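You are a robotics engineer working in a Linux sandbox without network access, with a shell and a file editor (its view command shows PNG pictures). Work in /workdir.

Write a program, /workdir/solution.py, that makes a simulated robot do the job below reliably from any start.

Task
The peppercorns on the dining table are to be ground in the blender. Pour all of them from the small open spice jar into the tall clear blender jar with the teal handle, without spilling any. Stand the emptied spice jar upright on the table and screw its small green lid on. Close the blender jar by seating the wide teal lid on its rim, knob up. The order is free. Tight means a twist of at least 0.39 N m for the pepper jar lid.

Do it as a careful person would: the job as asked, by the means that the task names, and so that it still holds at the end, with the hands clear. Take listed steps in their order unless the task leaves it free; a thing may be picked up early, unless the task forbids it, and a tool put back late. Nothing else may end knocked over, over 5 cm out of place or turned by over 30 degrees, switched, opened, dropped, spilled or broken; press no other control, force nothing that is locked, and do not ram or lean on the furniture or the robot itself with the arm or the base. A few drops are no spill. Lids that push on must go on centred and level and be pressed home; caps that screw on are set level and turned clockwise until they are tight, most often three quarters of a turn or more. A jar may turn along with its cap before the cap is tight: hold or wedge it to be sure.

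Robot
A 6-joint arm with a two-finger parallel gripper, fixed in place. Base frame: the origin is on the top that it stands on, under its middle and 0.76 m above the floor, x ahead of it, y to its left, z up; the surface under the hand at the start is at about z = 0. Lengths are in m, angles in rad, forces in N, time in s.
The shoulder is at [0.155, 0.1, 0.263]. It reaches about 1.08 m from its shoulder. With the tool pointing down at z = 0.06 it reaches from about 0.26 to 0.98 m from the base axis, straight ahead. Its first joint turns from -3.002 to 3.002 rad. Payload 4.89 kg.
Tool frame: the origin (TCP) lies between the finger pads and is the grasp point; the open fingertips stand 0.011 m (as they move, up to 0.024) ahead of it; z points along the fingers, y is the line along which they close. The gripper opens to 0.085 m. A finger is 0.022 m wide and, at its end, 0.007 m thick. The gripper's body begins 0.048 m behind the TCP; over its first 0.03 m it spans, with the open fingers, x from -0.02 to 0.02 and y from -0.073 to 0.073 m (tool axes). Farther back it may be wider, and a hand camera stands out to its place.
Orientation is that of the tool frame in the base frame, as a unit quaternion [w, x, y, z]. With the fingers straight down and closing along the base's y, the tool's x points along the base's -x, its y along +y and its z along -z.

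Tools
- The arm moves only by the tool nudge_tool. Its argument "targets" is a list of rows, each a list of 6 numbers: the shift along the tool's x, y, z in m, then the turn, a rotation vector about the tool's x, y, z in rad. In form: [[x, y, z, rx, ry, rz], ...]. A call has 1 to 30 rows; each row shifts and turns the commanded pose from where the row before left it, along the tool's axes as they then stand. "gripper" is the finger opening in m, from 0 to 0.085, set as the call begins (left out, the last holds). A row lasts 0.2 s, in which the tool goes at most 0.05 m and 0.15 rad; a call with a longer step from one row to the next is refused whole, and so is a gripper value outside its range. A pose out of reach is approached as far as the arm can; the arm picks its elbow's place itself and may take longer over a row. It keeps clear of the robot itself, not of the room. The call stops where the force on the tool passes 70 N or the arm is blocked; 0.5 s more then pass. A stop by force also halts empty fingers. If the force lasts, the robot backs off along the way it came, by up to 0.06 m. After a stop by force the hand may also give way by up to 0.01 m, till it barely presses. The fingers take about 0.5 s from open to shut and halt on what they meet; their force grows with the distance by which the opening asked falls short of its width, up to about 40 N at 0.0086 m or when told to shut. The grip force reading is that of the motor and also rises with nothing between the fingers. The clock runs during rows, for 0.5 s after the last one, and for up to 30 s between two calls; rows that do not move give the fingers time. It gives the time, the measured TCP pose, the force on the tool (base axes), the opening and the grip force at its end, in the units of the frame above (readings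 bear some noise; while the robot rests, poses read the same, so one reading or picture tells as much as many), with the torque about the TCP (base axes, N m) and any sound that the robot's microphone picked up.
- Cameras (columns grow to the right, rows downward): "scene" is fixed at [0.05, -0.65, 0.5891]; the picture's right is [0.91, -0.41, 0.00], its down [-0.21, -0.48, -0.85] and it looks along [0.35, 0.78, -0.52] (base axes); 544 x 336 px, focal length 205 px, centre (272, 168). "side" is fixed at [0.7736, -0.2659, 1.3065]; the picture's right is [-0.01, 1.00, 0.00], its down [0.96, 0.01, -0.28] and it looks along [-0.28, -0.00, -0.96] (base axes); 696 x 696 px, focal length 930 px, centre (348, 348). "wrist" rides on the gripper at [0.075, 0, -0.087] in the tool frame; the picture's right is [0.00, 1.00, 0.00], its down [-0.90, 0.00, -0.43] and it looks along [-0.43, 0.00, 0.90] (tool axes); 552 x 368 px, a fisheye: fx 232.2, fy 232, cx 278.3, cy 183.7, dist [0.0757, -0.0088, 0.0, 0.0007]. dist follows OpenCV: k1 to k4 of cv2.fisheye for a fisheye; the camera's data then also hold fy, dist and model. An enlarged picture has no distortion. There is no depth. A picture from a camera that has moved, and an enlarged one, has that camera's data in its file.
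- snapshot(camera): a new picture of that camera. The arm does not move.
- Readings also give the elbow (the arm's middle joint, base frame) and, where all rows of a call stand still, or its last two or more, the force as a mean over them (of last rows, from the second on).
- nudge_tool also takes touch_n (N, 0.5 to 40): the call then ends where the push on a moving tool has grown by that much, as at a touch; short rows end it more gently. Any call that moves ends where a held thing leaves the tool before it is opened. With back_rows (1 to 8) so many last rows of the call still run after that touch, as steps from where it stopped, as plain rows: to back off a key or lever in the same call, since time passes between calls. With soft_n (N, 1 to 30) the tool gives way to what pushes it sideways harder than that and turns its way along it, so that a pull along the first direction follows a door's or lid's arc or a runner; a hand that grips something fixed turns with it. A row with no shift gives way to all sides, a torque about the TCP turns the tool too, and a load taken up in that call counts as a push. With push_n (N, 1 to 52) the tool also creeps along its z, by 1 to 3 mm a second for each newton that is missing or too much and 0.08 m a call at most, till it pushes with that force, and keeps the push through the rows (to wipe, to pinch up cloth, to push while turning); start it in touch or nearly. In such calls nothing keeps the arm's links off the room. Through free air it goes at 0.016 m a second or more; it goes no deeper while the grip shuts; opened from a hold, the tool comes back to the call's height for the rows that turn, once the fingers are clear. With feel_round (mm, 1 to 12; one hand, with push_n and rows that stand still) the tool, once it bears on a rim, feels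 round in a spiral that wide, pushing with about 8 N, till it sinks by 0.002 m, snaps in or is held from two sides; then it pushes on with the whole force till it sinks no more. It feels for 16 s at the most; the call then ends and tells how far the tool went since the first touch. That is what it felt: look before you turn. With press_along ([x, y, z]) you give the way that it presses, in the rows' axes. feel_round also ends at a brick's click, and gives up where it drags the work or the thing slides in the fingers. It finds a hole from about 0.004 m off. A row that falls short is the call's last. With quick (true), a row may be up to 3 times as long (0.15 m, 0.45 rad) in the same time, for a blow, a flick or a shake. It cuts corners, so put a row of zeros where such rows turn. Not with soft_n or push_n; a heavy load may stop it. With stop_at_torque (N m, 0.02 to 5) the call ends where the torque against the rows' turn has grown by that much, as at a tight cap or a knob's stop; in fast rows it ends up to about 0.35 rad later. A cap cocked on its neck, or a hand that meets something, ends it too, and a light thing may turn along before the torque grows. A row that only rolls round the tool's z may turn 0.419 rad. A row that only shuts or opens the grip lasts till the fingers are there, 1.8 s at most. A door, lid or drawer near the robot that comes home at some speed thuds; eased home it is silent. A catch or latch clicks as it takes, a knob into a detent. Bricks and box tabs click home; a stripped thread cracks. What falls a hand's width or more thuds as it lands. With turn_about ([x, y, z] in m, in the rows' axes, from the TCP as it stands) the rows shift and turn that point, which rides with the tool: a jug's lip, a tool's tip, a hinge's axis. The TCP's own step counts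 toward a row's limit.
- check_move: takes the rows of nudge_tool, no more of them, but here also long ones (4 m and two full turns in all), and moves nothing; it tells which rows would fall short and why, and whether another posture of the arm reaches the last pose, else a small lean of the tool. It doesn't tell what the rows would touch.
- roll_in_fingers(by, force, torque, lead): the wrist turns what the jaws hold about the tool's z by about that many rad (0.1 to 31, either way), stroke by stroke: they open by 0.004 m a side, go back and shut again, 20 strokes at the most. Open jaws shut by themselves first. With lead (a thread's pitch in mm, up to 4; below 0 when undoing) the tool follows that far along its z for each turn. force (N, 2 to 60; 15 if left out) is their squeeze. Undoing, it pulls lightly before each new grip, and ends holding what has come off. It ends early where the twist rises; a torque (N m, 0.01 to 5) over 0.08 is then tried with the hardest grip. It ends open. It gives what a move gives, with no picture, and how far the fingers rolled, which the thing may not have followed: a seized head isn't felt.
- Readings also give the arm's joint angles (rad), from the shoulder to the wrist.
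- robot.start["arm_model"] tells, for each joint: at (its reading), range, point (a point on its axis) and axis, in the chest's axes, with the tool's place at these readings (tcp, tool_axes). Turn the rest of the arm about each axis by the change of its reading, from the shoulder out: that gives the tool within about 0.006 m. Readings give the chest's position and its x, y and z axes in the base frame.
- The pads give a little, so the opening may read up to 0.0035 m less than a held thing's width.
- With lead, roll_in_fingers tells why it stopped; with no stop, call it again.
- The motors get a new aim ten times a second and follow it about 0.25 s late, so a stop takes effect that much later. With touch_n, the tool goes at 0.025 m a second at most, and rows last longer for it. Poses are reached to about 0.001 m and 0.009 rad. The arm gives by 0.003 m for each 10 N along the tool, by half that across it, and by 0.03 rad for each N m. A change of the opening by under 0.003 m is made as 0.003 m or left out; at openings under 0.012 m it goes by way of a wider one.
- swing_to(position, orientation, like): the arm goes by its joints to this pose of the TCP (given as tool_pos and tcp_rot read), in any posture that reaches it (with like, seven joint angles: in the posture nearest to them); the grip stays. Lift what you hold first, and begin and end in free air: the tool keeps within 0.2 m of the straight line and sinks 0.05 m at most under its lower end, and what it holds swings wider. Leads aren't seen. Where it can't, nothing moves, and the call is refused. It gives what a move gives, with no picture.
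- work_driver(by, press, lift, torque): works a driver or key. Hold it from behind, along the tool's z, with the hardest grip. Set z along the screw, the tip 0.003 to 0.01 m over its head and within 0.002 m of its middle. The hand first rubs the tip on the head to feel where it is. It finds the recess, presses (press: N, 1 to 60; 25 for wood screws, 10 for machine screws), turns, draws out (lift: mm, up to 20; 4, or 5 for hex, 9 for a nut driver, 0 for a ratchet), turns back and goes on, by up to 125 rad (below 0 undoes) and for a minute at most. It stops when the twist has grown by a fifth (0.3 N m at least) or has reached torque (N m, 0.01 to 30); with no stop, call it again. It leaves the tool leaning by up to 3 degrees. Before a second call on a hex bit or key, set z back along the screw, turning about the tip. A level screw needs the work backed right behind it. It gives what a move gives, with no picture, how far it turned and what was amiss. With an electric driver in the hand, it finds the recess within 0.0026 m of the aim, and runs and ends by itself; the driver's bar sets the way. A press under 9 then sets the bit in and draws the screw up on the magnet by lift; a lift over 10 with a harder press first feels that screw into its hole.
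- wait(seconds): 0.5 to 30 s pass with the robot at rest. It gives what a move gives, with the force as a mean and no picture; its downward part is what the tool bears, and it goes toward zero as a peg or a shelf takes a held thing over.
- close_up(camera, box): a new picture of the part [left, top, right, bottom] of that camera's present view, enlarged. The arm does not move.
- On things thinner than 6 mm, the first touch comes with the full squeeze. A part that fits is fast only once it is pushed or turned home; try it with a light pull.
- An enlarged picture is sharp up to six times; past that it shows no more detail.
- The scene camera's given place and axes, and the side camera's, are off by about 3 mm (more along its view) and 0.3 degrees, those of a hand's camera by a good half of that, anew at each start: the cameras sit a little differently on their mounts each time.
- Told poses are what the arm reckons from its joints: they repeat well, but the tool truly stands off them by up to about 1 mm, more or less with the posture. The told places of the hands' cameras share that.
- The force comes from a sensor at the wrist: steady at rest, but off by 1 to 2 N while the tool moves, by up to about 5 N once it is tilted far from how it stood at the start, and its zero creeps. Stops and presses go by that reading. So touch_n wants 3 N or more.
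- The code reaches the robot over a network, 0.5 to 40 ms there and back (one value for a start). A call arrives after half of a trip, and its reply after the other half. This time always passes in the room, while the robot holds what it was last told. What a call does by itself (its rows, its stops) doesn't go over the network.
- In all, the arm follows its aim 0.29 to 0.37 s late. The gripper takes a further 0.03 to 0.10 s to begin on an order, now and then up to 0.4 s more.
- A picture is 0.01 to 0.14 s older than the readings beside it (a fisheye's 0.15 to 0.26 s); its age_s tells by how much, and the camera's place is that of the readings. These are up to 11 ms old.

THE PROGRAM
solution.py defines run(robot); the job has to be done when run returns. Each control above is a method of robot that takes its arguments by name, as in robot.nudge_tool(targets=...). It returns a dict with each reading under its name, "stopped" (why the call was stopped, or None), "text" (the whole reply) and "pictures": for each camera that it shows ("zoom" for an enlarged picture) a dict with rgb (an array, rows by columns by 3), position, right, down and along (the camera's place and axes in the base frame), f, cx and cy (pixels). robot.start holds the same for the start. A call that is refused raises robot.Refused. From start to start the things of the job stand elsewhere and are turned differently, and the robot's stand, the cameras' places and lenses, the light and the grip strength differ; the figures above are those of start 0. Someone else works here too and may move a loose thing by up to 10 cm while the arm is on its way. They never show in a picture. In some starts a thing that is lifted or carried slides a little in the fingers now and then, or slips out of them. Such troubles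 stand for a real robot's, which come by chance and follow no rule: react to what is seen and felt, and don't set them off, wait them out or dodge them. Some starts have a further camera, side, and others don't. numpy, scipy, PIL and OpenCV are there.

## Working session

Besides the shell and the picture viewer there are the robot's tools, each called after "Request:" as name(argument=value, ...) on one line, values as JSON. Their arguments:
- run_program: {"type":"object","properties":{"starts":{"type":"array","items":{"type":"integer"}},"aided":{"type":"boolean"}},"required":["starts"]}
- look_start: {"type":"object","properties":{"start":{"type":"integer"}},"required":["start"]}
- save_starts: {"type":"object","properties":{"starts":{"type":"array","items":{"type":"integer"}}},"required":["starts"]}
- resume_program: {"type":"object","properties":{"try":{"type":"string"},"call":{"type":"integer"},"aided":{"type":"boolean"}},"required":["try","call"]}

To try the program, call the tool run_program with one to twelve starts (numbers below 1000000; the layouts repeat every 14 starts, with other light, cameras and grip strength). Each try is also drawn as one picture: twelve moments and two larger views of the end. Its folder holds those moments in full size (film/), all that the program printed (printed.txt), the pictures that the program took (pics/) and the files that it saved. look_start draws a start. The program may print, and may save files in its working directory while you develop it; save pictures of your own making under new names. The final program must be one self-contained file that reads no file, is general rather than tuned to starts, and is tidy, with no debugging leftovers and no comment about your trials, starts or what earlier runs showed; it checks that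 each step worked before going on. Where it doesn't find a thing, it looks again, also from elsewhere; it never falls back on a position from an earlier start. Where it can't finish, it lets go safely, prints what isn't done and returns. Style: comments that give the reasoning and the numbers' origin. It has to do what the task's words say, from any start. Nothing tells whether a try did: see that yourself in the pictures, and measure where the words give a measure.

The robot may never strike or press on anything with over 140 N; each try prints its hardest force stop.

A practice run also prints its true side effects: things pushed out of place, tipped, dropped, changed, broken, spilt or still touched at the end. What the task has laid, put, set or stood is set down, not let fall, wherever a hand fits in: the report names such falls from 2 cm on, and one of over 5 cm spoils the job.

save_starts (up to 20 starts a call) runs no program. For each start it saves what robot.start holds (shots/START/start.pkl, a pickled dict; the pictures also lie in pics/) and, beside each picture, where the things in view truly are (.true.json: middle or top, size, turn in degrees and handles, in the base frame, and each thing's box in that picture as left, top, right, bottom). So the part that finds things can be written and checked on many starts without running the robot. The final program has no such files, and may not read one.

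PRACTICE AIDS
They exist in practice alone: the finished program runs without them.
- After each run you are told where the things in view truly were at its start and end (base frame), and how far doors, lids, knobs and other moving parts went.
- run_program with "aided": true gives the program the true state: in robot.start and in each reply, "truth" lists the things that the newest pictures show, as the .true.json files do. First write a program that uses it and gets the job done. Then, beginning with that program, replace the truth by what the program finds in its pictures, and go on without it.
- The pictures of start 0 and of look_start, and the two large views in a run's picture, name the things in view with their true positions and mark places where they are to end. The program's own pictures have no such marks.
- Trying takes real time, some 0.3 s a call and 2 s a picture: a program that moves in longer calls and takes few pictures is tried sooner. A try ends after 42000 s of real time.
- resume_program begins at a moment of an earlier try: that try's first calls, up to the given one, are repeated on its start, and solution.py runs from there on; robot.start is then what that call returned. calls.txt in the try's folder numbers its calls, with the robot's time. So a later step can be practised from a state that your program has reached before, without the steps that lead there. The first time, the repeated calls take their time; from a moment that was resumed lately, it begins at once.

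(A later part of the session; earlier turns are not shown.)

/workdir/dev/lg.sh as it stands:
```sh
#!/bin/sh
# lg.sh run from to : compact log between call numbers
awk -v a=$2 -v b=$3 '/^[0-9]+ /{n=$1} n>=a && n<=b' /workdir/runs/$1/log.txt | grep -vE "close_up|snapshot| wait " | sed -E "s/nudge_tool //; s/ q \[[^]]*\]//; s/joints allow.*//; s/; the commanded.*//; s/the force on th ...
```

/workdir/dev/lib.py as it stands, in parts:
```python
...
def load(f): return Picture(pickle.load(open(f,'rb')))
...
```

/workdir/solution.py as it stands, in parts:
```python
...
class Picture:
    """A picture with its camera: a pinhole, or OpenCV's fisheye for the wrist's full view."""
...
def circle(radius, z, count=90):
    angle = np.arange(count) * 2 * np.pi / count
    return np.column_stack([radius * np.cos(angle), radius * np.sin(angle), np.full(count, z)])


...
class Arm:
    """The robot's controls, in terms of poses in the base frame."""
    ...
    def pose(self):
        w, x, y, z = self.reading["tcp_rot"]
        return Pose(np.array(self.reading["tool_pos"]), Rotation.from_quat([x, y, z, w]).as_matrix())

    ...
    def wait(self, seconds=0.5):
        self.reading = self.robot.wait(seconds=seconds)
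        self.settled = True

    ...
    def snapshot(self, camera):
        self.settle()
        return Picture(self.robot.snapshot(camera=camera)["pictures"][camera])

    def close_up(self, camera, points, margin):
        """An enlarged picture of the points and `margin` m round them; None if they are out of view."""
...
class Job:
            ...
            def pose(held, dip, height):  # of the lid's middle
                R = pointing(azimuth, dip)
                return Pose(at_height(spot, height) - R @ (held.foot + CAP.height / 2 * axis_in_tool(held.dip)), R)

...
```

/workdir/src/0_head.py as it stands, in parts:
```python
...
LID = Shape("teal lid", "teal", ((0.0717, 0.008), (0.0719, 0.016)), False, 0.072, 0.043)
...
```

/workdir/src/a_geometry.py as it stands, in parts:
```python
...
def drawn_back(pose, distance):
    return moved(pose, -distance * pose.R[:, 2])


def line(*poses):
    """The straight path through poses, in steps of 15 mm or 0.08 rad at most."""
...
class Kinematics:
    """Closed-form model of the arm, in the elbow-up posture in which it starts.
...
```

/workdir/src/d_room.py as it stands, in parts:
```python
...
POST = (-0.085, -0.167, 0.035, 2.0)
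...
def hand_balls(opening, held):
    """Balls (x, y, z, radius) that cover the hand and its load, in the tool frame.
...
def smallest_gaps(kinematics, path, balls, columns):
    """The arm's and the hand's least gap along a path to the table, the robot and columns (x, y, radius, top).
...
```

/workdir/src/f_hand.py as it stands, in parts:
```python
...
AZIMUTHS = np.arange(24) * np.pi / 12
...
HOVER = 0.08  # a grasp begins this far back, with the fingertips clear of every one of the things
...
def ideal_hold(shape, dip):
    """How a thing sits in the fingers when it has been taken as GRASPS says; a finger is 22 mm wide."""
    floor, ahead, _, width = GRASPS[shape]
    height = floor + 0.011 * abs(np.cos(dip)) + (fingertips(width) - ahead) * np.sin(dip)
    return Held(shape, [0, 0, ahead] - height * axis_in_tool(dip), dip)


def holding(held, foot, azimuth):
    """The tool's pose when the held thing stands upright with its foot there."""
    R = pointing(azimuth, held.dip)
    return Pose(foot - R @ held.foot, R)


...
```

```bash
cd /workdir && grep -n TROUBLE runs/014_start{14,26}/log.txt; dev/lg.sh 014_start14 0 110
```

```text
runs/014_start14/log.txt:32:NOTE TROUBLE the arm stopped: stopped in row 7: the held thing left the tool; the commanded pose is now the measured one
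runs/014_start14/log.txt:161:NOTE TROUBLE the arm stopped: stopped in row 4: the held thing left the tool; the commanded pose is now the measured one
runs/014_start26/log.txt:143:NOTE TROUBLE there is no room to take the teal lid
runs/014_start26/log.txt:145:NOTE TROUBLE there is no room to take the teal lid
runs/014_start26/log.txt:160:NOTE TROUBLE there is no room to take the teal lid
runs/014_start26/log.txt:162:NOTE TROUBLE there is no room to take the teal lid
runs/014_start26/log.txt:177:NOTE TROUBLE there is no room to take the teal lid
runs/014_start26/log.txt:179:NOTE TROUBLE there is no room to take the teal lid
runs/014_start26/log.txt:194:NOTE TROUBLE there is no room to take the teal lid
runs/014_start26/log.txt:196:NOTE TROUBLE there is no room to take the teal lid
runs/014_start26/log.txt:211:NOTE TROUBLE there is no room to take the teal lid
runs/014_start26/log.txt:213:NOTE TROUBLE there is no room to take the teal lid
runs/014_start26/log.txt:228:NOTE TROUBLE there is no room to take the teal lid
runs/014_start26/log.txt:230:NOTE TROUBLE there is no room to take the teal lid
runs/014_start26/log.txt:245:NOTE TROUBLE there is no room to take the teal lid
runs/014_start26/log.txt:247:NOTE TROUBLE there is no room to take the teal lid
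runs/014_start26/log.txt:262:NOTE TROUBLE there is no room to take the teal lid
runs/014_start26/log.txt:264:NOTE TROUBLE there is no room to take the teal lid
 FIT teal lid guess [ 0.089 -0.29 0. ] -> [ 0.0908 -0.2881 -0.0056] tilt 0.0 share 0.98
 FIT green lid guess [ 0.482 -0.512 0. ] -> [ 0.4846 -0.5117 0.0002] tilt 0.0 share 1.00
 FIT spice jar guess [ 0.398 -0.362 0. ] -> [ 0.3993 -0.3622 -0.0005] tilt 0.0 share 1.00
 FIT blender jar guess [ 0.302 -0.032 0. ] -> [ 0.305 -0.0264 -0.0074] tilt 0.0 share 0.90
8 t=2.5 {'gripper': 0.085, 'n': 3} p [0.5328, -0.1087, 0.5121] F [0.0, -0.1, -0.1] T [0.01, -0.01, 0.0] w 0.0853 
9 t=5.5 {'n': 12} p [0.472, -0.3624, 0.0974] F [-1.4, -0.6, 0.2] T [0.06, -0.17, 0.0] w 0.0853 
NOTE chose take the spice jar ((3.1415), (0.5235)) gap [0.0389 0.0352]
 FIT spice jar guess [ 0.3994 -0.362 0. ] -> [ 0.3956 -0.3619 -0.0022] tilt 0.0 share 1.00
12 t=8.8 {'touch_n': 6, 'n': 8} p [0.4363, -0.3623, 0.0799] F [-1.1, -0.8, 0.1] T [0.07, -0.15, -0.02] w 0.0853 
 FIT spice jar guess [ 0.3956 -0.3619 0. ] -> [ 0.3957 -0.3617 -0.0023] tilt 0.0 share 1.00
15 t=12.3 {'touch_n': 6, 'n': 9} p [0.3977, -0.3616, 0.0576] F [-1.7, -1.0, 0.1] T [0.1, -0.2, -0.04] w 0.0853 
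 FIT spice jar guess [ 0.3957 -0.3617 0. ] -> [ 0.3954 -0.3615 -0.0019] tilt 0.0 share 1.00
18 t=14.8 {'gripper': 0.0, 'n': 3} p [0.3979, -0.3615, 0.0577] F [-1.2, -0.9, 0.5] T [0.09, -0.18, -0.02] w 0.0672 
19 t=15.8 {'n': 2} p [0.3979, -0.3613, 0.0879] F [-1.6, -0.9, -0.6] T [0.09, -0.18, -0.05] w 0.0672 
 FIT spice jar guess [ 0.3954 -0.3613 0.0302] -> [ 0.3954 -0.363 0.0283] tilt 0.6 share 1.00
22 t=19.1 {'n': 18} p [0.398, -0.3613, 0.2708] F [-2.0, -0.6, 0.2] T [0.06, -0.22, -0.01] w 0.0 stopped in row 7: the held thing left the tool
NOTE TROUBLE the arm stopped: stopped in row 7: the held thing left the tool
23 t=20.9 {'gripper': 0.085, 'n': 3} p [0.3981, -0.3613, 0.2707] F [-2.0, -1.0, 0.3] T [0.1, -0.24, -0.05] w 0.0853 
24 t=21.9 {'n': 2} p [0.398, -0.3611, 0.3007] F [-1.7, -1.5, -0.1] T [0.12, -0.16, -0.12] w 0.0853 
25 t=24.6 {'n': 10} p [0.3803, -0.2202, 0.4798] F [-0.3, -0.3, -0.8] T [0.06, -0.04, -0.01] w 0.0853 
 FIT teal lid guess [ 0.0904 -0.2915 0. ] -> [ 0.0905 -0.2929 -0.0038] tilt 0.0 share 0.79
 FIT green lid guess [ 0.4846 -0.5118 0. ] -> [ 0.4821 -0.5118 0.0019] tilt 0.0 share 1.00
 FIT spice jar guess [ 0.398 -0.362 0. ] -> [ 0.3987 -0.3624 0.0001] tilt 0.0 share 1.00
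 FIT blender jar guess [ 0.3019 -0.0341 0. ] -> [ 0.3037 -0.0315 -0.0025] tilt 0.0 share 0.76
34 t=27.3 {'gripper': 0.085, 'n': 3} p [0.3803, -0.2202, 0.4796] F [0.1, -0.6, -0.4] T [0.08, 0.01, -0.01] w 0.0853 
35 t=30.0 {'n': 10} p [0.4492, -0.4139, 0.0981] F [-1.2, -2.1, -0.4] T [0.17, -0.05, -0.24] w 0.0853 
NOTE chose take the spice jar ((2.3561), (0.5235)) gap [0.0378 0.0419]
 FIT spice jar guess [ 0.3987 -0.3624 0. ] -> [ 0.3963 -0.3608 -0.0018] tilt 0.0 share 1.00
38 t=33.2 {'touch_n': 6, 'n': 8} p [0.426, -0.391, 0.0806] F [-1.6, -2.3, 0.3] T [0.14, -0.16, -0.3] w 0.0853 
 FIT spice jar guess [ 0.3963 -0.3608 0. ] -> [ 0.3963 -0.3609 -0.0018] tilt 0.0 share 1.00
41 t=36.9 {'touch_n': 6, 'n': 10} p [0.3975, -0.363, 0.0579] F [-1.2, -2.6, 0.2] T [0.16, -0.12, -0.29] w 0.0853 
 FIT spice jar guess [ 0.3963 -0.3609 0. ] -> [ 0.3962 -0.3604 -0.0016] tilt 0.0 share 1.00
44 t=39.4 {'gripper': 0.0, 'n': 3} p [0.3972, -0.3626, 0.0582] F [-1.4, -2.0, -0.5] T [0.19, -0.03, -0.24] w 0.0677 
45 t=40.4 {'n': 2} p [0.3972, -0.3623, 0.0878] F [-1.4, -2.4, -1.4] T [0.23, -0.04, -0.31] w 0.0677 
 FIT spice jar guess [ 0.3955 -0.3607 0.0301] -> [ 0.3941 -0.3619 0.0282] tilt 1.0 share 0.97
48 t=46.8 {'n': 20} p [0.3091, 0.0132, 0.301] F [-1.3, -1.6, 0.1] T [0.09, -0.23, -0.18] w 0.0672 
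NOTE chose pour ((2.8797), -1) gap [0.087 0.0088]
 FIT blender jar guess [ 0.3038 -0.0321 0. ] -> [ 0.3039 -0.0296 -0.0029] tilt 0.0 share 0.29
 FIT blender jar guess [ 0.3038 -0.0321 0. ] -> [ 0.305 -0.0265 -0.0075] tilt 0.0 share 0.92
 FIT spice jar guess [0.3052 0.0125 0.2431] -> [0.3051 0.0125 0.2414] tilt 1.5 share 1.00
53 t=48.9 {'n': 1} p [0.3083, 0.0137, 0.2998] F [-1.1, -1.1, -0.3] T [0.08, -0.17, -0.1] w 0.0672 
54 t=50.9 {'n': 7} p [0.2976, 0.0341, 0.3001] F [-1.5, -1.5, -0.5] T [0.08, -0.16, -0.19] w 0.0672 
 FIT blender jar guess [ 0.3038 -0.0321 0. ] -> [ 0.3004 -0.0275 -0.0108] tilt 0.0 share 0.34
 FIT blender jar guess [ 0.3038 -0.0321 0. ] -> [ 0.3046 -0.0276 -0.0064] tilt 0.0 share 0.90
58 t=58.6 {'n': 30} p [0.2928, -0.0235, 0.2996] F [-2.4, -1.3, -0.1] T [0.02, -0.09, -0.2] w 0.0672 
59 t=59.4 {'n': 1} p [0.2927, -0.0249, 0.2995] F [-2.6, -2.1, 0.0] T [-0.01, -0.09, -0.31] w 0.0672 
61 t=66.4 {'n': 22} p [0.3077, 0.0141, 0.2994] F [-2.0, -0.8, -0.5] T [0.06, -0.17, -0.09] w 0.0672 
62 t=71.4 {'n': 20} p [0.4001, -0.3633, 0.0986] F [-2.0, -1.8, -0.5] T [0.14, -0.14, -0.29] w 0.0672 
NOTE chose set down the spice jar (array([ 0.398, -0.362, 0. ]), (2.3561)) gap [0.038 0.025]
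 FIT spice jar guess [ 0.397 -0.3627 0.041 ] -> [ 0.3978 -0.3634 0.0393] tilt 0.8 share 0.99
65 t=73.5 {'n': 2} p [0.4011, -0.3628, 0.0783] F [-1.5, -2.1, -0.8] T [0.18, -0.1, -0.27] w 0.0672 
66 t=76.5 {'touch_n': 4, 'n': 21} p [0.4017, -0.3634, 0.0586] F [-1.8, -2.5, 0.6] T [0.15, -0.14, -0.32] w 0.0672 stopped in row 13: TOUCH
67 t=78.0 {'gripper': 0.085, 'n': 3} p [0.4017, -0.3634, 0.0585] F [-1.5, -2.1, 0.1] T [0.13, -0.13, -0.27] w 0.0848 
68 t=79.5 {'n': 5} p [0.4511, -0.4119, 0.0981] F [-1.5, -2.0, -0.3] T [0.16, -0.1, -0.28] w 0.0848 
69 t=81.8 {'n': 8} p [0.4353, -0.4283, 0.1731] F [0.1, -0.4, -0.4] T [0.05, 0.03, -0.01] w 0.0848 
NOTE chose look at the spice jar None gap 
 FIT spice jar guess [ 0.398 -0.362 0. ] -> [ 0.3994 -0.3649 -0.0017] tilt 0.0 share 1.00
NOTE pepper False
73 t=84.1 {'n': 3} p [0.4827, -0.5132, 0.0895] F [-0.3, -0.1, 0.5] T [0.0, -0.03, 0.0] w 0.0848 
NOTE chose look at the green lid None gap 
 FIT green lid guess [ 0.4826 -0.513 0. ] -> [ 0.4801 -0.5129 -0.0006] tilt 0.0 share 1.00
NOTE underside False
77 t=86.7 {'gripper': 0.079, 'n': 3} p [0.4828, -0.5128, 0.09] F [-0.1, 0.1, 0.1] T [-0.02, 0.0, 0.02] w 0.0788 
78 t=87.6 {'n': 1} p [0.4798, -0.5129, 0.1] F [0.0, 0.2, -0.1] T [-0.02, 0.01, -0.01] w 0.0788 
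NOTE chose take the green lid ((2.0943), 1.5707) gap [0.0287 0.0268]
 FIT green lid guess [ 0.4801 -0.5129 0. ] -> [ 0.4802 -0.513 -0.0009] tilt 0.0 share 1.00
81 t=90.9 {'touch_n': 6, 'n': 8} p [0.4806, -0.5126, 0.0651] F [0.1, 0.3, 0.1] T [-0.06, 0.02, 0.0] w 0.0788 
 FIT green lid guess [ 0.4802 -0.513 0. ] -> [ 0.48 -0.5127 -0.0009] tilt 0.0 share 1.00
84 t=94.6 {'touch_n': 6, 'n': 10} p [0.4799, -0.513, 0.0185] F [0.0, 0.1, 0.5] T [0.0, 0.01, 0.0] w 0.0788 
 FIT green lid guess [ 0.48 -0.5127 0. ] -> [ 0.4799 -0.5124 -0.0007] tilt 0.0 share 1.00
87 t=97.0 {'gripper': 0.0, 'n': 3} p [0.4799, -0.5128, 0.0189] F [0.4, 0.0, 0.2] T [0.01, 0.06, 0.0] w 0.0624 
88 t=98.1 {'n': 2} p [0.4799, -0.5127, 0.0484] F [-0.3, -0.2, 0.2] T [0.03, -0.03, 0.0] w 0.0624 
 FIT green lid guess [ 0.4797 -0.5127 0.029 ] -> [ 0.4782 -0.5136 0.0278] tilt 1.9 share 0.93
91 t=100.9 {'n': 5} p [0.4363, -0.4246, 0.1381] F [0.1, -0.5, -0.1] T [0.08, 0.01, -0.01] w 0.0624 
NOTE chose put on the green lid 2.0943 gap [0.0262 0.0889]
 FIT spice jar guess [ 0.3994 -0.3649 0. ] -> [ 0.3995 -0.3648 -0.0019] tilt 0.0 share 1.00
 FIT green lid guess [ 0.4342 -0.4255 0.1178] -> [ 0.4344 -0.4254 0.1173] tilt 0.7 share 0.91
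95 t=103.2 {'n': 3} p [0.4017, -0.3641, 0.1372] F [0.1, -0.4, -0.4] T [0.05, 0.02, -0.01] w 0.0624 
96 t=107.1 {'touch_n': 4, 'n': 20} p [0.4009, -0.3638, 0.1089] F [0.2, 0.1, 0.9] T [-0.01, 0.03, 0.01] w 0.0624 stopped in row 17: TOUCH
97 t=108.5 {'push_n': 18, 'n': 4} p [0.4013, -0.3641, 0.1089] F [-1.7, 3.7, 16.3] T [0.1, 0.09, -0.01] w 0.0624 
98 t=118.3 {'push_n': 18, 'stop_at_torque': 0.15, 'turn_about': [-1.2856e-05, -0.0014, 0.0186], 'n': 30} p [0.3992, -0.3666, 0.1069] F [1.6, -1.9, 16.6] T [0.04, 0.16, 0.0] w 0.0624 
99 t=120.1 {'gripper': 0.085, 'n': 3} p [0.3993, -0.3667, 0.1069] F [0.2, 0.3, 0.1] T [-0.05, 0.03, 0.0] w 0.0853 
100 t=121.5 {'n': 4} p [0.3986, -0.3643, 0.1593] F [-0.1, -0.1, 0.1] T [0.0, -0.01, 0.0] w 0.0853 
101 t=122.7 {'gripper': 0.085, 'n': 3} p [0.3987, -0.3644, 0.1591] F [0.0, -0.4, 0.0] T [0.05, 0.01, -0.01] w 0.0853 
102 t=128.0 {'n': 22} p [0.3986, -0.3647, 0.1658] F [-0.1, -0.1, -0.2] T [0.01, -0.01, 0.0] w 0.0853 
NOTE chose tighten the green lid ((2.0943), 3.0) gap [0.0282 0.0413]
 FIT closed spice jar guess [ 0.3995 -0.3648 0. ] -> [ 0.4014 -0.3727 -0.0004] tilt 0.0 share 1.00
105 t=130.9 {'touch_n': 6, 'n': 6} p [0.4012, -0.3729, 0.1399] F [0.0, -0.8, 0.2] T [0.12, -0.01, 0.02] w 0.0853 
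 FIT closed spice jar guess [ 0.4014 -0.3727 0. ] -> [ 0.4015 -0.3727 -0.0002] tilt 0.0 share 1.00
108 t=134.4 {'touch_n': 6, 'n': 9} p [0.4011, -0.3729, 0.0956] F [0.2, 0.0, 0.3] T [-0.01, 0.04, 0.01] w 0.0853 
 FIT closed spice jar guess [ 0.4015 -0.3727 0. ] -> [ 0.4013 -0.3724 -0. ] tilt 0.0 share 1.00
```

```bash
cd /workdir && cat dev/xh.py dev/x2.py; sed -n 80,92p runs/014_start17/calls.txt
```

```text
np.set_printoptions(precision=4, suppress=True, linewidth=200)
def st(robot, tag=''):
    tr = {t['name']: t for t in robot.snapshot(camera='scene')['truth']}
    c, j = tr.get('pepper jar lid'), tr.get('pepper jar')
    print('   ', tag, 'CAP', c and (c['centre'], c['yaw'], c['tilt']), 'JAR', j and (j['centre'], j['yaw'], j['tilt']), 'rel', c and j and round((c['yaw'] - j['yaw']) % 360, 1))
    return np.array(j['centre'])
def show(arm, tag):
    print(tag, 'p', np.round(arm.pose.p, 4), 'F', arm.force, 'T', arm.torque, 'w', arm.opening, 'g', arm.reading['grasp_force'], 'q6', arm.reading['joint angles'][-1])
def bare(robot):
    arm = Arm.__new__(Arm); arm.robot = robot; arm.reading = robot.wait(seconds=0.5); arm.settled = True
    arm.cameras = {n: Picture(robot.snapshot(camera=n)['pictures'][n]) for n in ('scene', 'wrist')}; arm.first_pose = arm.pose
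    return arm
def shot(arm, name, p, m=0.08, cam='scene'):
    cv2.imwrite(name + '.jpg', arm.close_up(cam, p + circle(0.01, 0), m).rgb[:, :, ::-1].astype(np.uint8))
def tru(robot):
    tr = {t['name']: t for t in robot.snapshot(camera='scene')['truth']}
    return tr['blender lid'], tr['blender jar rim']
def run(robot):
    arm = bare(robot)
    R0 = arm.pose.R
    lid, rim = tru(robot); print(lid, rim)
    inhand = np.array(lid['centre']) - arm.pose.p
    for off, feel in (((0, 0), 0), ((0.002, 0), 0), ((0, 0.003), 0), ((-0.004, 0), 0), ((0, -0.005), 0), ((0.005, 0.005), 0), ((-0.005, 0.0), 6), ((0.005, -0.005), 10)):
        lid, rim = tru(robot); inhand = np.array(lid['centre']) - arm.pose.p
        over = np.array(rim['top']) + [*off, 0.022 + 0.008] - inhand
        arm.go(Pose(at_height(arm.pose.p, max(arm.pose.p[2], over[2] + 0.01)), R0), Pose(over + 0.01 * UP, R0), Pose(over, R0), speed=0.1); arm.wait()
        F0, T0 = arm.force, arm.torque
        arm.lower(0.025)
        lid, rim = tru(robot)
        print('off', off, 'true', np.round((np.array(lid['centre']) - rim['top']) * 1000), 'tilt', lid['tilt'], 'rim', rim['top'], 'dF', arm.force - F0, 'dT', arm.torque - T0)
        if feel:
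            arm.nudge(np.zeros((3, 6)), push_n=10, feel_round=feel); print('   ', arm.reading['text'][:300].replace('\n', ' '))
        else:
            arm.nudge([[0, 0, 0.0015, 0, 0, 0], [0] * 6, [0] * 6, [0] * 6])
        lid, rim = tru(robot)
        print('     pressed true', np.round((np.array(lid['centre']) - rim['top']) * 1000), 'tilt', lid['tilt'], 'rim', rim['top'], 'dF', arm.force - F0, 'dT', arm.torque - T0)
        arm.go(moved(arm.pose, 0.02 * UP), speed=0.05)
80 108.8 s wait
81 108.8 s close_up
82 111.4 s nudge_tool
83 112.5 s wait
84 112.5 s close_up
85 117.5 s nudge_tool
86 119.7 s nudge_tool
87 120.6 s nudge_tool
88 128.5 s nudge_tool
89 129.8 s nudge_tool
90 131.1 s nudge_tool
91 132.2 s nudge_tool
92 138.9 s nudge_tool
```

```bash
cd /workdir && cat > dev/xh.py <<'EOF'
np.set_printoptions(precision=4, suppress=True, linewidth=200)
def st(robot, tag=''):
    tr = {t['name']: t for t in robot.snapshot(camera='scene')['truth']}
    c, j = tr.get('pepper jar lid'), tr.get('pepper jar')
    print('   ', tag, 'CAP', c and (c['centre'], c['yaw'], c['tilt']), 'JAR', j and (j['centre'], j['yaw'], j['tilt']), 'rel', c and j and round((c['yaw'] - j['yaw']) % 360, 1))
def show(arm, tag):
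    r = arm.reading
    print(tag, 'p', np.round(arm.pose.p, 4), 'F', r['wrist_force'], 'T', r['ft_torque'], 'w', arm.opening, 'g', r['grasp_force'], (r['stopped'] or '')[:50])
def bare(robot):
    arm = Arm.__new__(Arm); arm.robot = robot; arm.reading = robot.wait(seconds=0.5); arm.settled = True
    arm.cameras = {n: Picture(robot.snapshot(camera=n)['pictures'][n]) for n in ('scene', 'wrist')}; arm.first_pose = arm.pose
    return arm
def shot(arm, name, p, m=0.08, cam='scene'):
    cv2.imwrite(name + '.jpg', arm.close_up(cam, p + circle(0.01, 0), m).rgb[:, :, ::-1].astype(np.uint8))
def raw(arm, rows, tag, **k):
    arm.reading = arm.robot.nudge_tool(targets=np.asarray(rows, float).tolist(), **k); show(arm, tag)
EOF
cat > dev/x3.py <<'EOF'
def run(robot):
    arm = bare(robot); show(arm, 'start'); st(robot)
    raw(arm, np.zeros((6, 6)), 'push', push_n=40)
    raw(arm, [[0, 0, 0, 0, 0, 0.1]] * 30, 'snug', push_n=40, stop_at_torque=0.25); st(robot)
    raw(arm, np.zeros((8, 6)), 'push', push_n=52); st(robot)
    for i in range(5):
        if arm.reading['wrist_force'][2] > 61: break
        raw(arm, [[0, 0, 0.0015, 0, 0, 0], [0] * 6], 'more')
    arm.wait(); show(arm, 'wait'); st(robot)
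    for i in range(8):
        raw(arm, [[0, 0, 0, 0, 0, 0.03]] * 2, 'turn'); st(robot)
    for i in range(3):
        arm.wait(); show(arm, 'wait')
    for i in range(8):
        raw(arm, [[0, 0, -0.006, 0, 0, 0]], 'lift'); st(robot)
EOF
cat src/*.py dev/xh.py dev/x3.py > solution.py
```

```text
(no output)
```

Request:
resume_program(try="014_start17", call=85, aided=true)

```text
start 17: the program ran to its end; ended at 152 s after 49 calls; force stops 0; side effects: none; picture: runs/015_start17/film.png
truly, at the start (base frame, m): pepper jar middle [0.419, -0.433, 0.049], turned 176.0 degrees; blender jar middle [0.399, -0.076, 0.095], turned 91.0 degrees; dining table top [0.339, -0.297, 0.0], turned 135.0 degrees; blender lid middle [0.203, -0.309, 0.022], turned 36.0 degrees; blender jar rim top [0.4, -0.101, 0.19], turned 91.0 degrees
truly, at the end (base frame, m): pepper jar middle [0.425, -0.434, 0.049], turned 49.0 degrees; blender jar middle [0.399, -0.076, 0.095], turned 91.0 degrees; dining table top [0.339, -0.297, 0.0], turned 135.0 degrees; blender lid middle [0.203, -0.309, 0.022], turned 36.0 degrees; blender jar rim top [0.4, -0.101, 0.19], turned 91.0 degrees; pepper jar lid middle [0.425, -0.434, 0.094], turned -177.0 degrees; slice of bread middle [0.589, -0.301, 0.022]; melamine plate middle [0.588, -0.303, 0.012], turned 135.0 degrees; slice of bread middle [0.589, -0.302, 0.01]; mug middle [0.725, -0.485, 0.043], turned 175.0 degrees
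[ 0.4254 -0.4366  0.0533] F [-2.2, 4.8, 56.6] T [0.36, -0.03, 0.54] w 0.0881 g 4.9 
     CAP ([0.426, -0.437, 0.094], -167.0, 0) JAR ([0.426, -0.437, 0.049], 58.0, 0) rel 135.0
turn p [ 0.4256 -0.4368  0.0533] F [-1.8, 3.9, 57.0] T [0.41, 0.03, 0.49] w 0.0881 g 4.6 
     CAP ([0.426, -0.437, 0.094], -171.0, 0) JAR ([0.426, -0.437, 0.049], 56.0, 0) rel 133.0
turn p [ 0.4254 -0.4374  0.0533] F [-1.5, 4.0, 56.4] T [0.38, 0.06, 0.47] w 0.0881 g 5.2 
     CAP ([0.426, -0.437, 0.094], -174.0, 0) JAR ([0.426, -0.437, 0.049], 53.0, 0) rel 133.0
turn p [ 0.4251 -0.4378  0.0533] F [-1.6, 2.0, 56.5] T [0.35, 0.03, 0.42] w 0.0885 g 5.7 
     CAP ([0.426, -0.438, 0.094], -177.0, 0) JAR ([0.426, -0.438, 0.049], 49.0, 0) rel 134.0
wait p [ 0.4251 -0.4378  0.0532] F [-0.9, 1.8, 56.2] T [0.4, 0.08, 0.22] w 0.0885 g 4.9 
wait p [ 0.4252 -0.4379  0.0532] F [-0.6, 2.3, 56.1] T [0.32, 0.1, 0.11] w 0.0885 g 5.2 
wait p [ 0.4252 -0.4379  0.0532] F [-1.1, 1.9, 56.3] T [0.37, 0.04, 0.06] w 0.0885 g 5.3 
lift p [ 0.425  -0.4377  0.0533] F [1.7, -1.7, 42.2] T [0.28, 0.21, 0.02] w 0.0885 g 5.0 
     CAP ([0.426, -0.438, 0.094], -178.0, 0) JAR ([0.426, -0.438, 0.049], 48.0, 0) rel 134.0
lift p [ 0.4246 -0.4371  0.0536] F [3.0, -4.6, 29.6] T [0.36, 0.16, -0.03] w 0.0881 g 5.7 
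     CAP ([0.426, -0.438, 0.094], -178.0, 0) JAR ([0.426, -0.438, 0.049], 48.0, 0) rel 134.0
lift p [ 0.4237 -0.4352  0.0544] F [1.7, -4.3, 9.4] T [0.2, 0.12, 0.0] w 0.0874 g 3.4 
     CAP ([0.424, -0.435, 0.094], -178.0, 1) JAR ([0.425, -0.436, 0.049], 48.0, 1) rel 134.0
lift p [ 0.423  -0.4339  0.0544] F [0.7, -1.4, 3.2] T [0.07, 0.02, 0.0] w 0.0874 g 3.1 
     CAP ([0.424, -0.435, 0.094], -178.0, 1) JAR ([0.424, -0.435, 0.049], 48.0, 1) rel 134.0
lift p [ 0.4225 -0.433   0.0589] F [-0.1, -0.3, -0.9] T [0.06, 0.01, 0.0] w 0.085 g 0.0 stopped in row 1: the held thing left the tool; th
     CAP ([0.425, -0.434, 0.094], -177.0, 0) JAR ([0.425, -0.434, 0.049], 49.0, 0) rel 134.0
lift p [ 0.4223 -0.433   0.0651] F [0.2, -0.6, -0.6] T [0.1, 0.03, -0.01] w 0.085 g 0.1 
     CAP ([0.425, -0.434, 0.094], -177.0, 0) JAR ([0.425, -0.434, 0.049], 49.0, 0) rel 134.0
lift p [ 0.4223 -0.433   0.0711] F [-0.2, 0.0, -0.6] T [0.01, -0.01, 0.0] w 0.085 g 0.0 
     CAP ([0.425, -0.434, 0.094], -177.0, 0) JAR ([0.425, -0.434, 0.049], 49.0, 0) rel 134.0
lift p [ 0.4222 -0.4328  0.0773] F [-0.1, -0.6, -0.5] T [0.09, 0.01, 0.0] w 0.085 g 0.1 
     CAP ([0.425, -0.434, 0.094], -177.0, 0) JAR ([0.425, -0.434, 0.049], 49.0, 0) rel 134.0
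```

```bash
cd /workdir && head -30 runs/015_start17/printed.txt
```

```text
start p [ 0.4207 -0.43    0.0578] F [-0.6, -0.2, -0.1] T [0.05, -0.07, 0.01] w 0.085 g 0.0 
     CAP ([0.421, -0.429, 0.095], -37.0, 0) JAR ([0.421, -0.429, 0.049], 79.0, 0) rel 244.0
push p [ 0.4223 -0.4318  0.0551] F [-3.3, 8.6, 39.7] T [-0.1, -0.31, 0.06] w 0.0877 g 3.6 
snug p [ 0.4229 -0.4328  0.0543] F [0.6, 1.0, 2.2] T [0.01, 0.05, -0.03] w 0.0874 g 3.2 stopped in row 21: the torque grew by the amount a
     CAP ([0.424, -0.433, 0.094], -151.0, 0) JAR ([0.424, -0.433, 0.049], 67.0, 0) rel 142.0
push p [ 0.4236 -0.4341  0.0538] F [-5.0, 10.7, 49.9] T [0.23, -0.14, 0.03] w 0.0877 g 4.2 
     CAP ([0.425, -0.433, 0.094], -151.0, 0) JAR ([0.425, -0.433, 0.049], 67.0, 0) rel 142.0
more p [ 0.4238 -0.4344  0.0538] F [-5.7, 12.2, 55.2] T [0.24, -0.13, 0.03] w 0.0881 g 4.8 
more p [ 0.4239 -0.4345  0.0538] F [-5.8, 9.9, 56.7] T [0.33, -0.13, 0.03] w 0.0881 g 4.5 
more p [ 0.4242 -0.4346  0.0535] F [-6.8, 10.9, 61.4] T [0.42, -0.17, 0.03] w 0.0881 g 4.7 
wait p [ 0.4243 -0.4348  0.0535] F [-6.1, 10.4, 61.2] T [0.41, -0.13, 0.02] w 0.0881 g 4.0 
     CAP ([0.425, -0.434, 0.094], -151.0, 0) JAR ([0.425, -0.434, 0.049], 67.0, 0) rel 142.0
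turn p [ 0.4244 -0.435   0.0534] F [-3.6, 11.4, 61.0] T [0.3, -0.03, 0.29] w 0.0881 g 4.4 
     CAP ([0.425, -0.435, 0.094], -154.0, 0) JAR ([0.425, -0.435, 0.049], 66.0, 0) rel 140.0
turn p [ 0.4245 -0.4353  0.0537] F [-3.3, 11.2, 60.8] T [0.33, -0.02, 0.35] w 0.0881 g 4.3 
     CAP ([0.425, -0.435, 0.094], -157.0, 0) JAR ([0.425, -0.435, 0.049], 65.0, 0) rel 138.0
turn p [ 0.4247 -0.4354  0.0536] F [-2.8, 8.6, 60.6] T [0.31, -0.01, 0.44] w 0.0881 g 4.8 
     CAP ([0.425, -0.435, 0.094], -161.0, 0) JAR ([0.425, -0.435, 0.049], 65.0, 0) rel 134.0
turn p [ 0.4249 -0.436   0.0534] F [-1.9, 6.5, 57.3] T [0.31, 0.01, 0.45] w 0.0881 g 5.6 
     CAP ([0.426, -0.436, 0.094], -164.0, 0) JAR ([0.426, -0.436, 0.049], 62.0, 0) rel 134.0
turn p [ 0.4254 -0.4366  0.0533] F [-2.2, 4.8, 56.6] T [0.36, -0.03, 0.54] w 0.0881 g 4.9 
     CAP ([0.426, -0.437, 0.094], -167.0, 0) JAR ([0.426, -0.437, 0.049], 58.0, 0) rel 135.0
turn p [ 0.4256 -0.4368  0.0533] F [-1.8, 3.9, 57.0] T [0.41, 0.03, 0.49] w 0.0881 g 4.6 
     CAP ([0.426, -0.437, 0.094], -171.0, 0) JAR ([0.426, -0.437, 0.049], 56.0, 0) rel 133.0
turn p [ 0.4254 -0.4374  0.0533] F [-1.5, 4.0, 56.4] T [0.38, 0.06, 0.47] w 0.0881 g 5.2 
     CAP ([0.426, -0.437, 0.094], -174.0, 0) JAR ([0.426, -0.437, 0.049], 53.0, 0) rel 133.0
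turn p [ 0.4251 -0.4378  0.0533] F [-1.6, 2.0, 56.5] T [0.35, 0.03, 0.42] w 0.0885 g 5.7 
     CAP ([0.426, -0.438, 0.094], -177.0, 0) JAR ([0.426, -0.438, 0.049], 49.0, 0) rel 134.0
wait p [ 0.4251 -0.4378  0.0532] F [-0.9, 1.8, 56.2] T [0.4, 0.08, 0.22] w 0.0885 g 4.9 
wait p [ 0.4252 -0.4379  0.0532] F [-0.6, 2.3, 56.1] T [0.32, 0.1, 0.11] w 0.0885 g 5.2 
```

```bash
cd /workdir && ls shots | tr '\n' ' '; cat dev/lib.py; dev/lg.sh 014_start26 88 112
```

```text
0 1 10 11 12 13 2 3 4 5 6 7 8 9 import glob,pickle,sys
src=''.join(open(f).read() for f in sorted(glob.glob('/workdir/src/*.py')))
exec(compile(src,'src','exec'),globals())
np.set_printoptions(precision=4,suppress=True,linewidth=200)
def load(f): return Picture(pickle.load(open(f,'rb')))
def truth(d): return pickle.load(open(d+'/truth.pkl','rb'))
88 t=119.4 {'stop_at_torque': 0.47, 'n': 30} p [0.3744, -0.3481, 0.054] F [0.7, -1.1, 8.6] T [0.34, 0.17, 0.0] w 0.086 stopped in row 19: the torque grew by the amount asked
89 t=121.3 {'n': 7} p [0.3738, -0.3467, 0.1637] F [0.4, -0.3, -0.2] T [0.05, 0.06, -0.03] w 0.0852 
 FIT closed spice jar guess [ 0.3732 -0.3448 0. ] -> [ 0.3748 -0.3482 -0.0028] tilt 0.0 share 1.00
92 t=124.3 {'gripper': 0.06, 'n': 3} p [0.3739, -0.3469, 0.1635] F [0.4, -0.3, 0.1] T [0.05, 0.06, -0.03] w 0.0604 
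93 t=129.4 {'n': 22} p [0.2294, -0.2642, 0.1098] F [-3.8, -0.4, 0.8] T [0.02, -0.49, -0.04] w 0.0604 
NOTE chose take the teal lid ((3.1415), (0.9599)) gap [0.023 0.0313]
 FIT teal lid guess [ 0.1764 -0.2641 0. ] -> [ 0.1783 -0.264 -0.0001] tilt 0.0 share 0.04
 FIT teal lid guess [ 0.1764 -0.2641 0. ] -> [ 0.1712 -0.2554 0.0106] tilt 0.0 share 0.11
 FIT teal lid guess [ 0.1764 -0.2641 0. ] -> [ 0.1671 -0.2586 0.0004] tilt 0.0 share 0.08
 FIT teal lid guess [ 0.098 -0.221 0. ] -> [ 0.0954 -0.2168 -0.0021] tilt 0.0 share 0.73
NOTE TROUBLE there is no room to take the teal lid
102 t=132.3 {'gripper': 0.06, 'n': 3} p [0.2293, -0.2643, 0.1097] F [-3.7, -0.5, 0.3] T [0.03, -0.43, -0.05] w 0.0604 
NOTE TROUBLE there is no room to take the teal lid
103 t=133.7 {'gripper': 0.085, 'n': 3} p [0.2293, -0.2643, 0.1097] F [-3.7, -0.6, 0.4] T [0.03, -0.44, -0.06] w 0.0852 
104 t=134.7 {'n': 2} p [0.2293, -0.2642, 0.1397] F [-4.0, -0.1, 0.1] T [0.01, -0.46, -0.01] w 0.0852 
105 t=137.2 {'n': 9} p [0.38, -0.2199, 0.4802] F [-0.2, -0.4, -0.1] T [0.04, -0.02, -0.01] w 0.0852 
 FIT teal lid guess [ 0.0954 -0.2168 0. ] -> [ 0.0965 -0.2158 -0.0059] tilt 0.0 share 0.64
 FIT closed spice jar guess [ 0.3748 -0.3482 0. ] -> [ 0.374 -0.3473 -0.0045] tilt 0.0 share 1.00
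 FIT blender jar guess [ 0.2384 -0.0825 0. ] -> [ 0.2399 -0.0828 -0.0011] tilt 0.0 share 0.73
```

View /workdir/runs/014_start26/film.png

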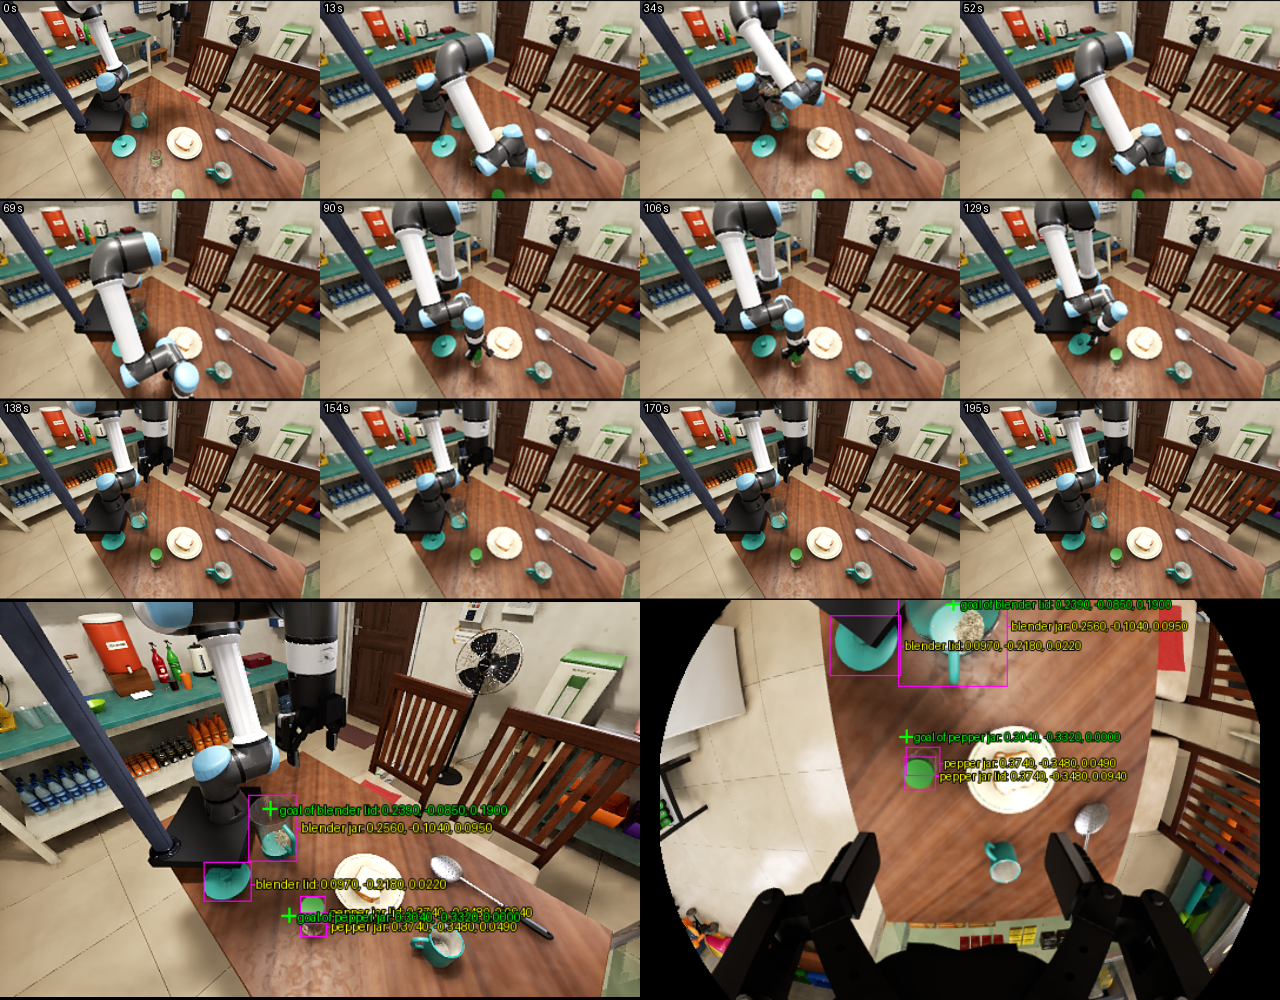

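```bash
cd /workdir && dev/lg.sh 014_start26 0 50 | grep -E "FIT|NOTE" | cut -c1-170; cat > dev/t4.py <<'EOF'
exec(open('/workdir/dev/lib.py').read())
start = pickle.load(open('/workdir/shots/12/start.pkl','rb'))
kin = Kinematics(start)
lid = np.array([0.0965,-0.2158,0])
cols = np.array([POST,(0.24,-0.083,0.065,0.19),(0.24+0.085*0.6,-0.083-0.085*0.8,0.014,0.18),(0.24+0.108*0.6,-0.083-0.108*0.8,0.014,0.18),(0.374,-0.348,0.034,0.102)])
balls = hand_balls(0.06, None)
for dip in (90,72,55,42,30,20,12):
    out=[]
    for az in AZIMUTHS:
        g = holding(ideal_hold(LID,np.radians(dip)), lid, az)
        gp = smallest_gaps(kin, line(drawn_back(g,HOVER), g), balls, cols)
        if gp.min()>-0.03: out.append((int(round(np.degrees(az))), np.round(gp*1000).astype(int).tolist()))
    print(dip,out)
EOF
python dev/t4.py
```

```text
 FIT teal lid guess [ 0.173 -0.257 0. ] -> [ 0.1755 -0.2625 -0.0031] tilt 0.0 share 0.99
 FIT green lid guess [ 0.482 -0.509 0. ] -> [ 0.478 -0.5065 -0.0016] tilt 0.0 share 0.99
 FIT spice jar guess [ 0.374 -0.347 0. ] -> [ 0.3713 -0.3439 -0.0011] tilt 0.0 share 1.00
 FIT blender jar guess [ 0.245 -0.086 0. ] -> [ 0.2378 -0.0829 -0.0026] tilt 0.0 share 0.63
NOTE chose take the spice jar ((2.8797), (0.5235)) gap [0.0538 0.041 ]
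 FIT spice jar guess [ 0.3713 -0.3433 0. ] -> [ 0.3721 -0.3455 0.0004] tilt 0.0 share 1.00
 FIT spice jar guess [ 0.3721 -0.3455 0. ] -> [ 0.3717 -0.3454 0.0001] tilt 0.0 share 1.00
 FIT spice jar guess [ 0.3717 -0.3454 0. ] -> [ 0.3717 -0.3457 -0. ] tilt 0.0 share 1.00
 FIT spice jar guess [ 0.3723 -0.3451 0.0298] -> [ 0.3715 -0.3446 0.0298] tilt 0.3 share 1.00
NOTE chose pour ((2.8797), 1) gap [0.0593 0.0081]
 FIT blender jar guess [ 0.2384 -0.0825 0. ] -> [ 0.2371 -0.0837 -0.0012] tilt 0.0 share 0.29
 FIT blender jar guess [ 0.2384 -0.0825 0. ] -> [ 0.2414 -0.0886 -0.0048] tilt 0.0 share 0.72
 FIT spice jar guess [ 0.2172 -0.1211 0.2431] -> [ 0.2173 -0.1208 0.2434] tilt 1.2 share 1.00
 FIT blender jar guess [ 0.2384 -0.0825 0. ] -> [ 0.2393 -0.0839 0.0062] tilt 0.0 share 0.33
 FIT blender jar guess [ 0.2384 -0.0825 0. ] -> [ 0.2419 -0.0897 -0.0032] tilt 0.0 share 0.71
NOTE chose set down the spice jar (array([ 0.371, -0.344, 0. ]), (2.8797)) gap [0.0549 0.025 ]
 FIT spice jar guess [ 0.3696 -0.3445 0.0399] -> [ 0.3707 -0.3452 0.0398] tilt 0.4 share 1.00
NOTE chose look at the spice jar None gap 
 FIT spice jar guess [ 0.371 -0.344 0. ] -> [ 0.3725 -0.3439 -0.0022] tilt 0.0 share 1.00
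NOTE pepper False
NOTE chose look at the green lid None gap 
 FIT green lid guess [ 0.4778 -0.5052 0. ] -> [ 0.4804 -0.5078 -0.0017] tilt 0.0 share 1.00
NOTE underside False
90 []
72 [(75, [-18, -11]), (90, [-14, 1]), (105, [-14, -11]), (120, [-14, -17]), (135, [-13, -17])]
55 [(75, [-14, 0]), (90, [-14, 11]), (105, [-14, 0]), (120, [-12, -11]), (135, [-8, -17]), (150, [-4, -17]), (165, [1, -21]), (180, [3, -21])]
42 [(75, [-14, 8]), (90, [-14, 18]), (105, [-13, 8]), (120, [-9, -3]), (135, [-3, -13]), (150, [4, -16]), (165, [12, -16]), (180, [-16, -21])]
30 [(75, [-14, 15]), (90, [-14, 21]), (105, [-12, 15]), (120, [-7, 5]), (135, [0, -3]), (150, [9, -6]), (165, [0, -7])]
20 [(60, [-27, 12]), (75, [-14, 20]), (90, [-14, 25]), (105, [-12, 20]), (120, [-6, 12]), (135, [2, 7]), (150, [-29, -14]), (165, [-18, -2])]
12 []
```

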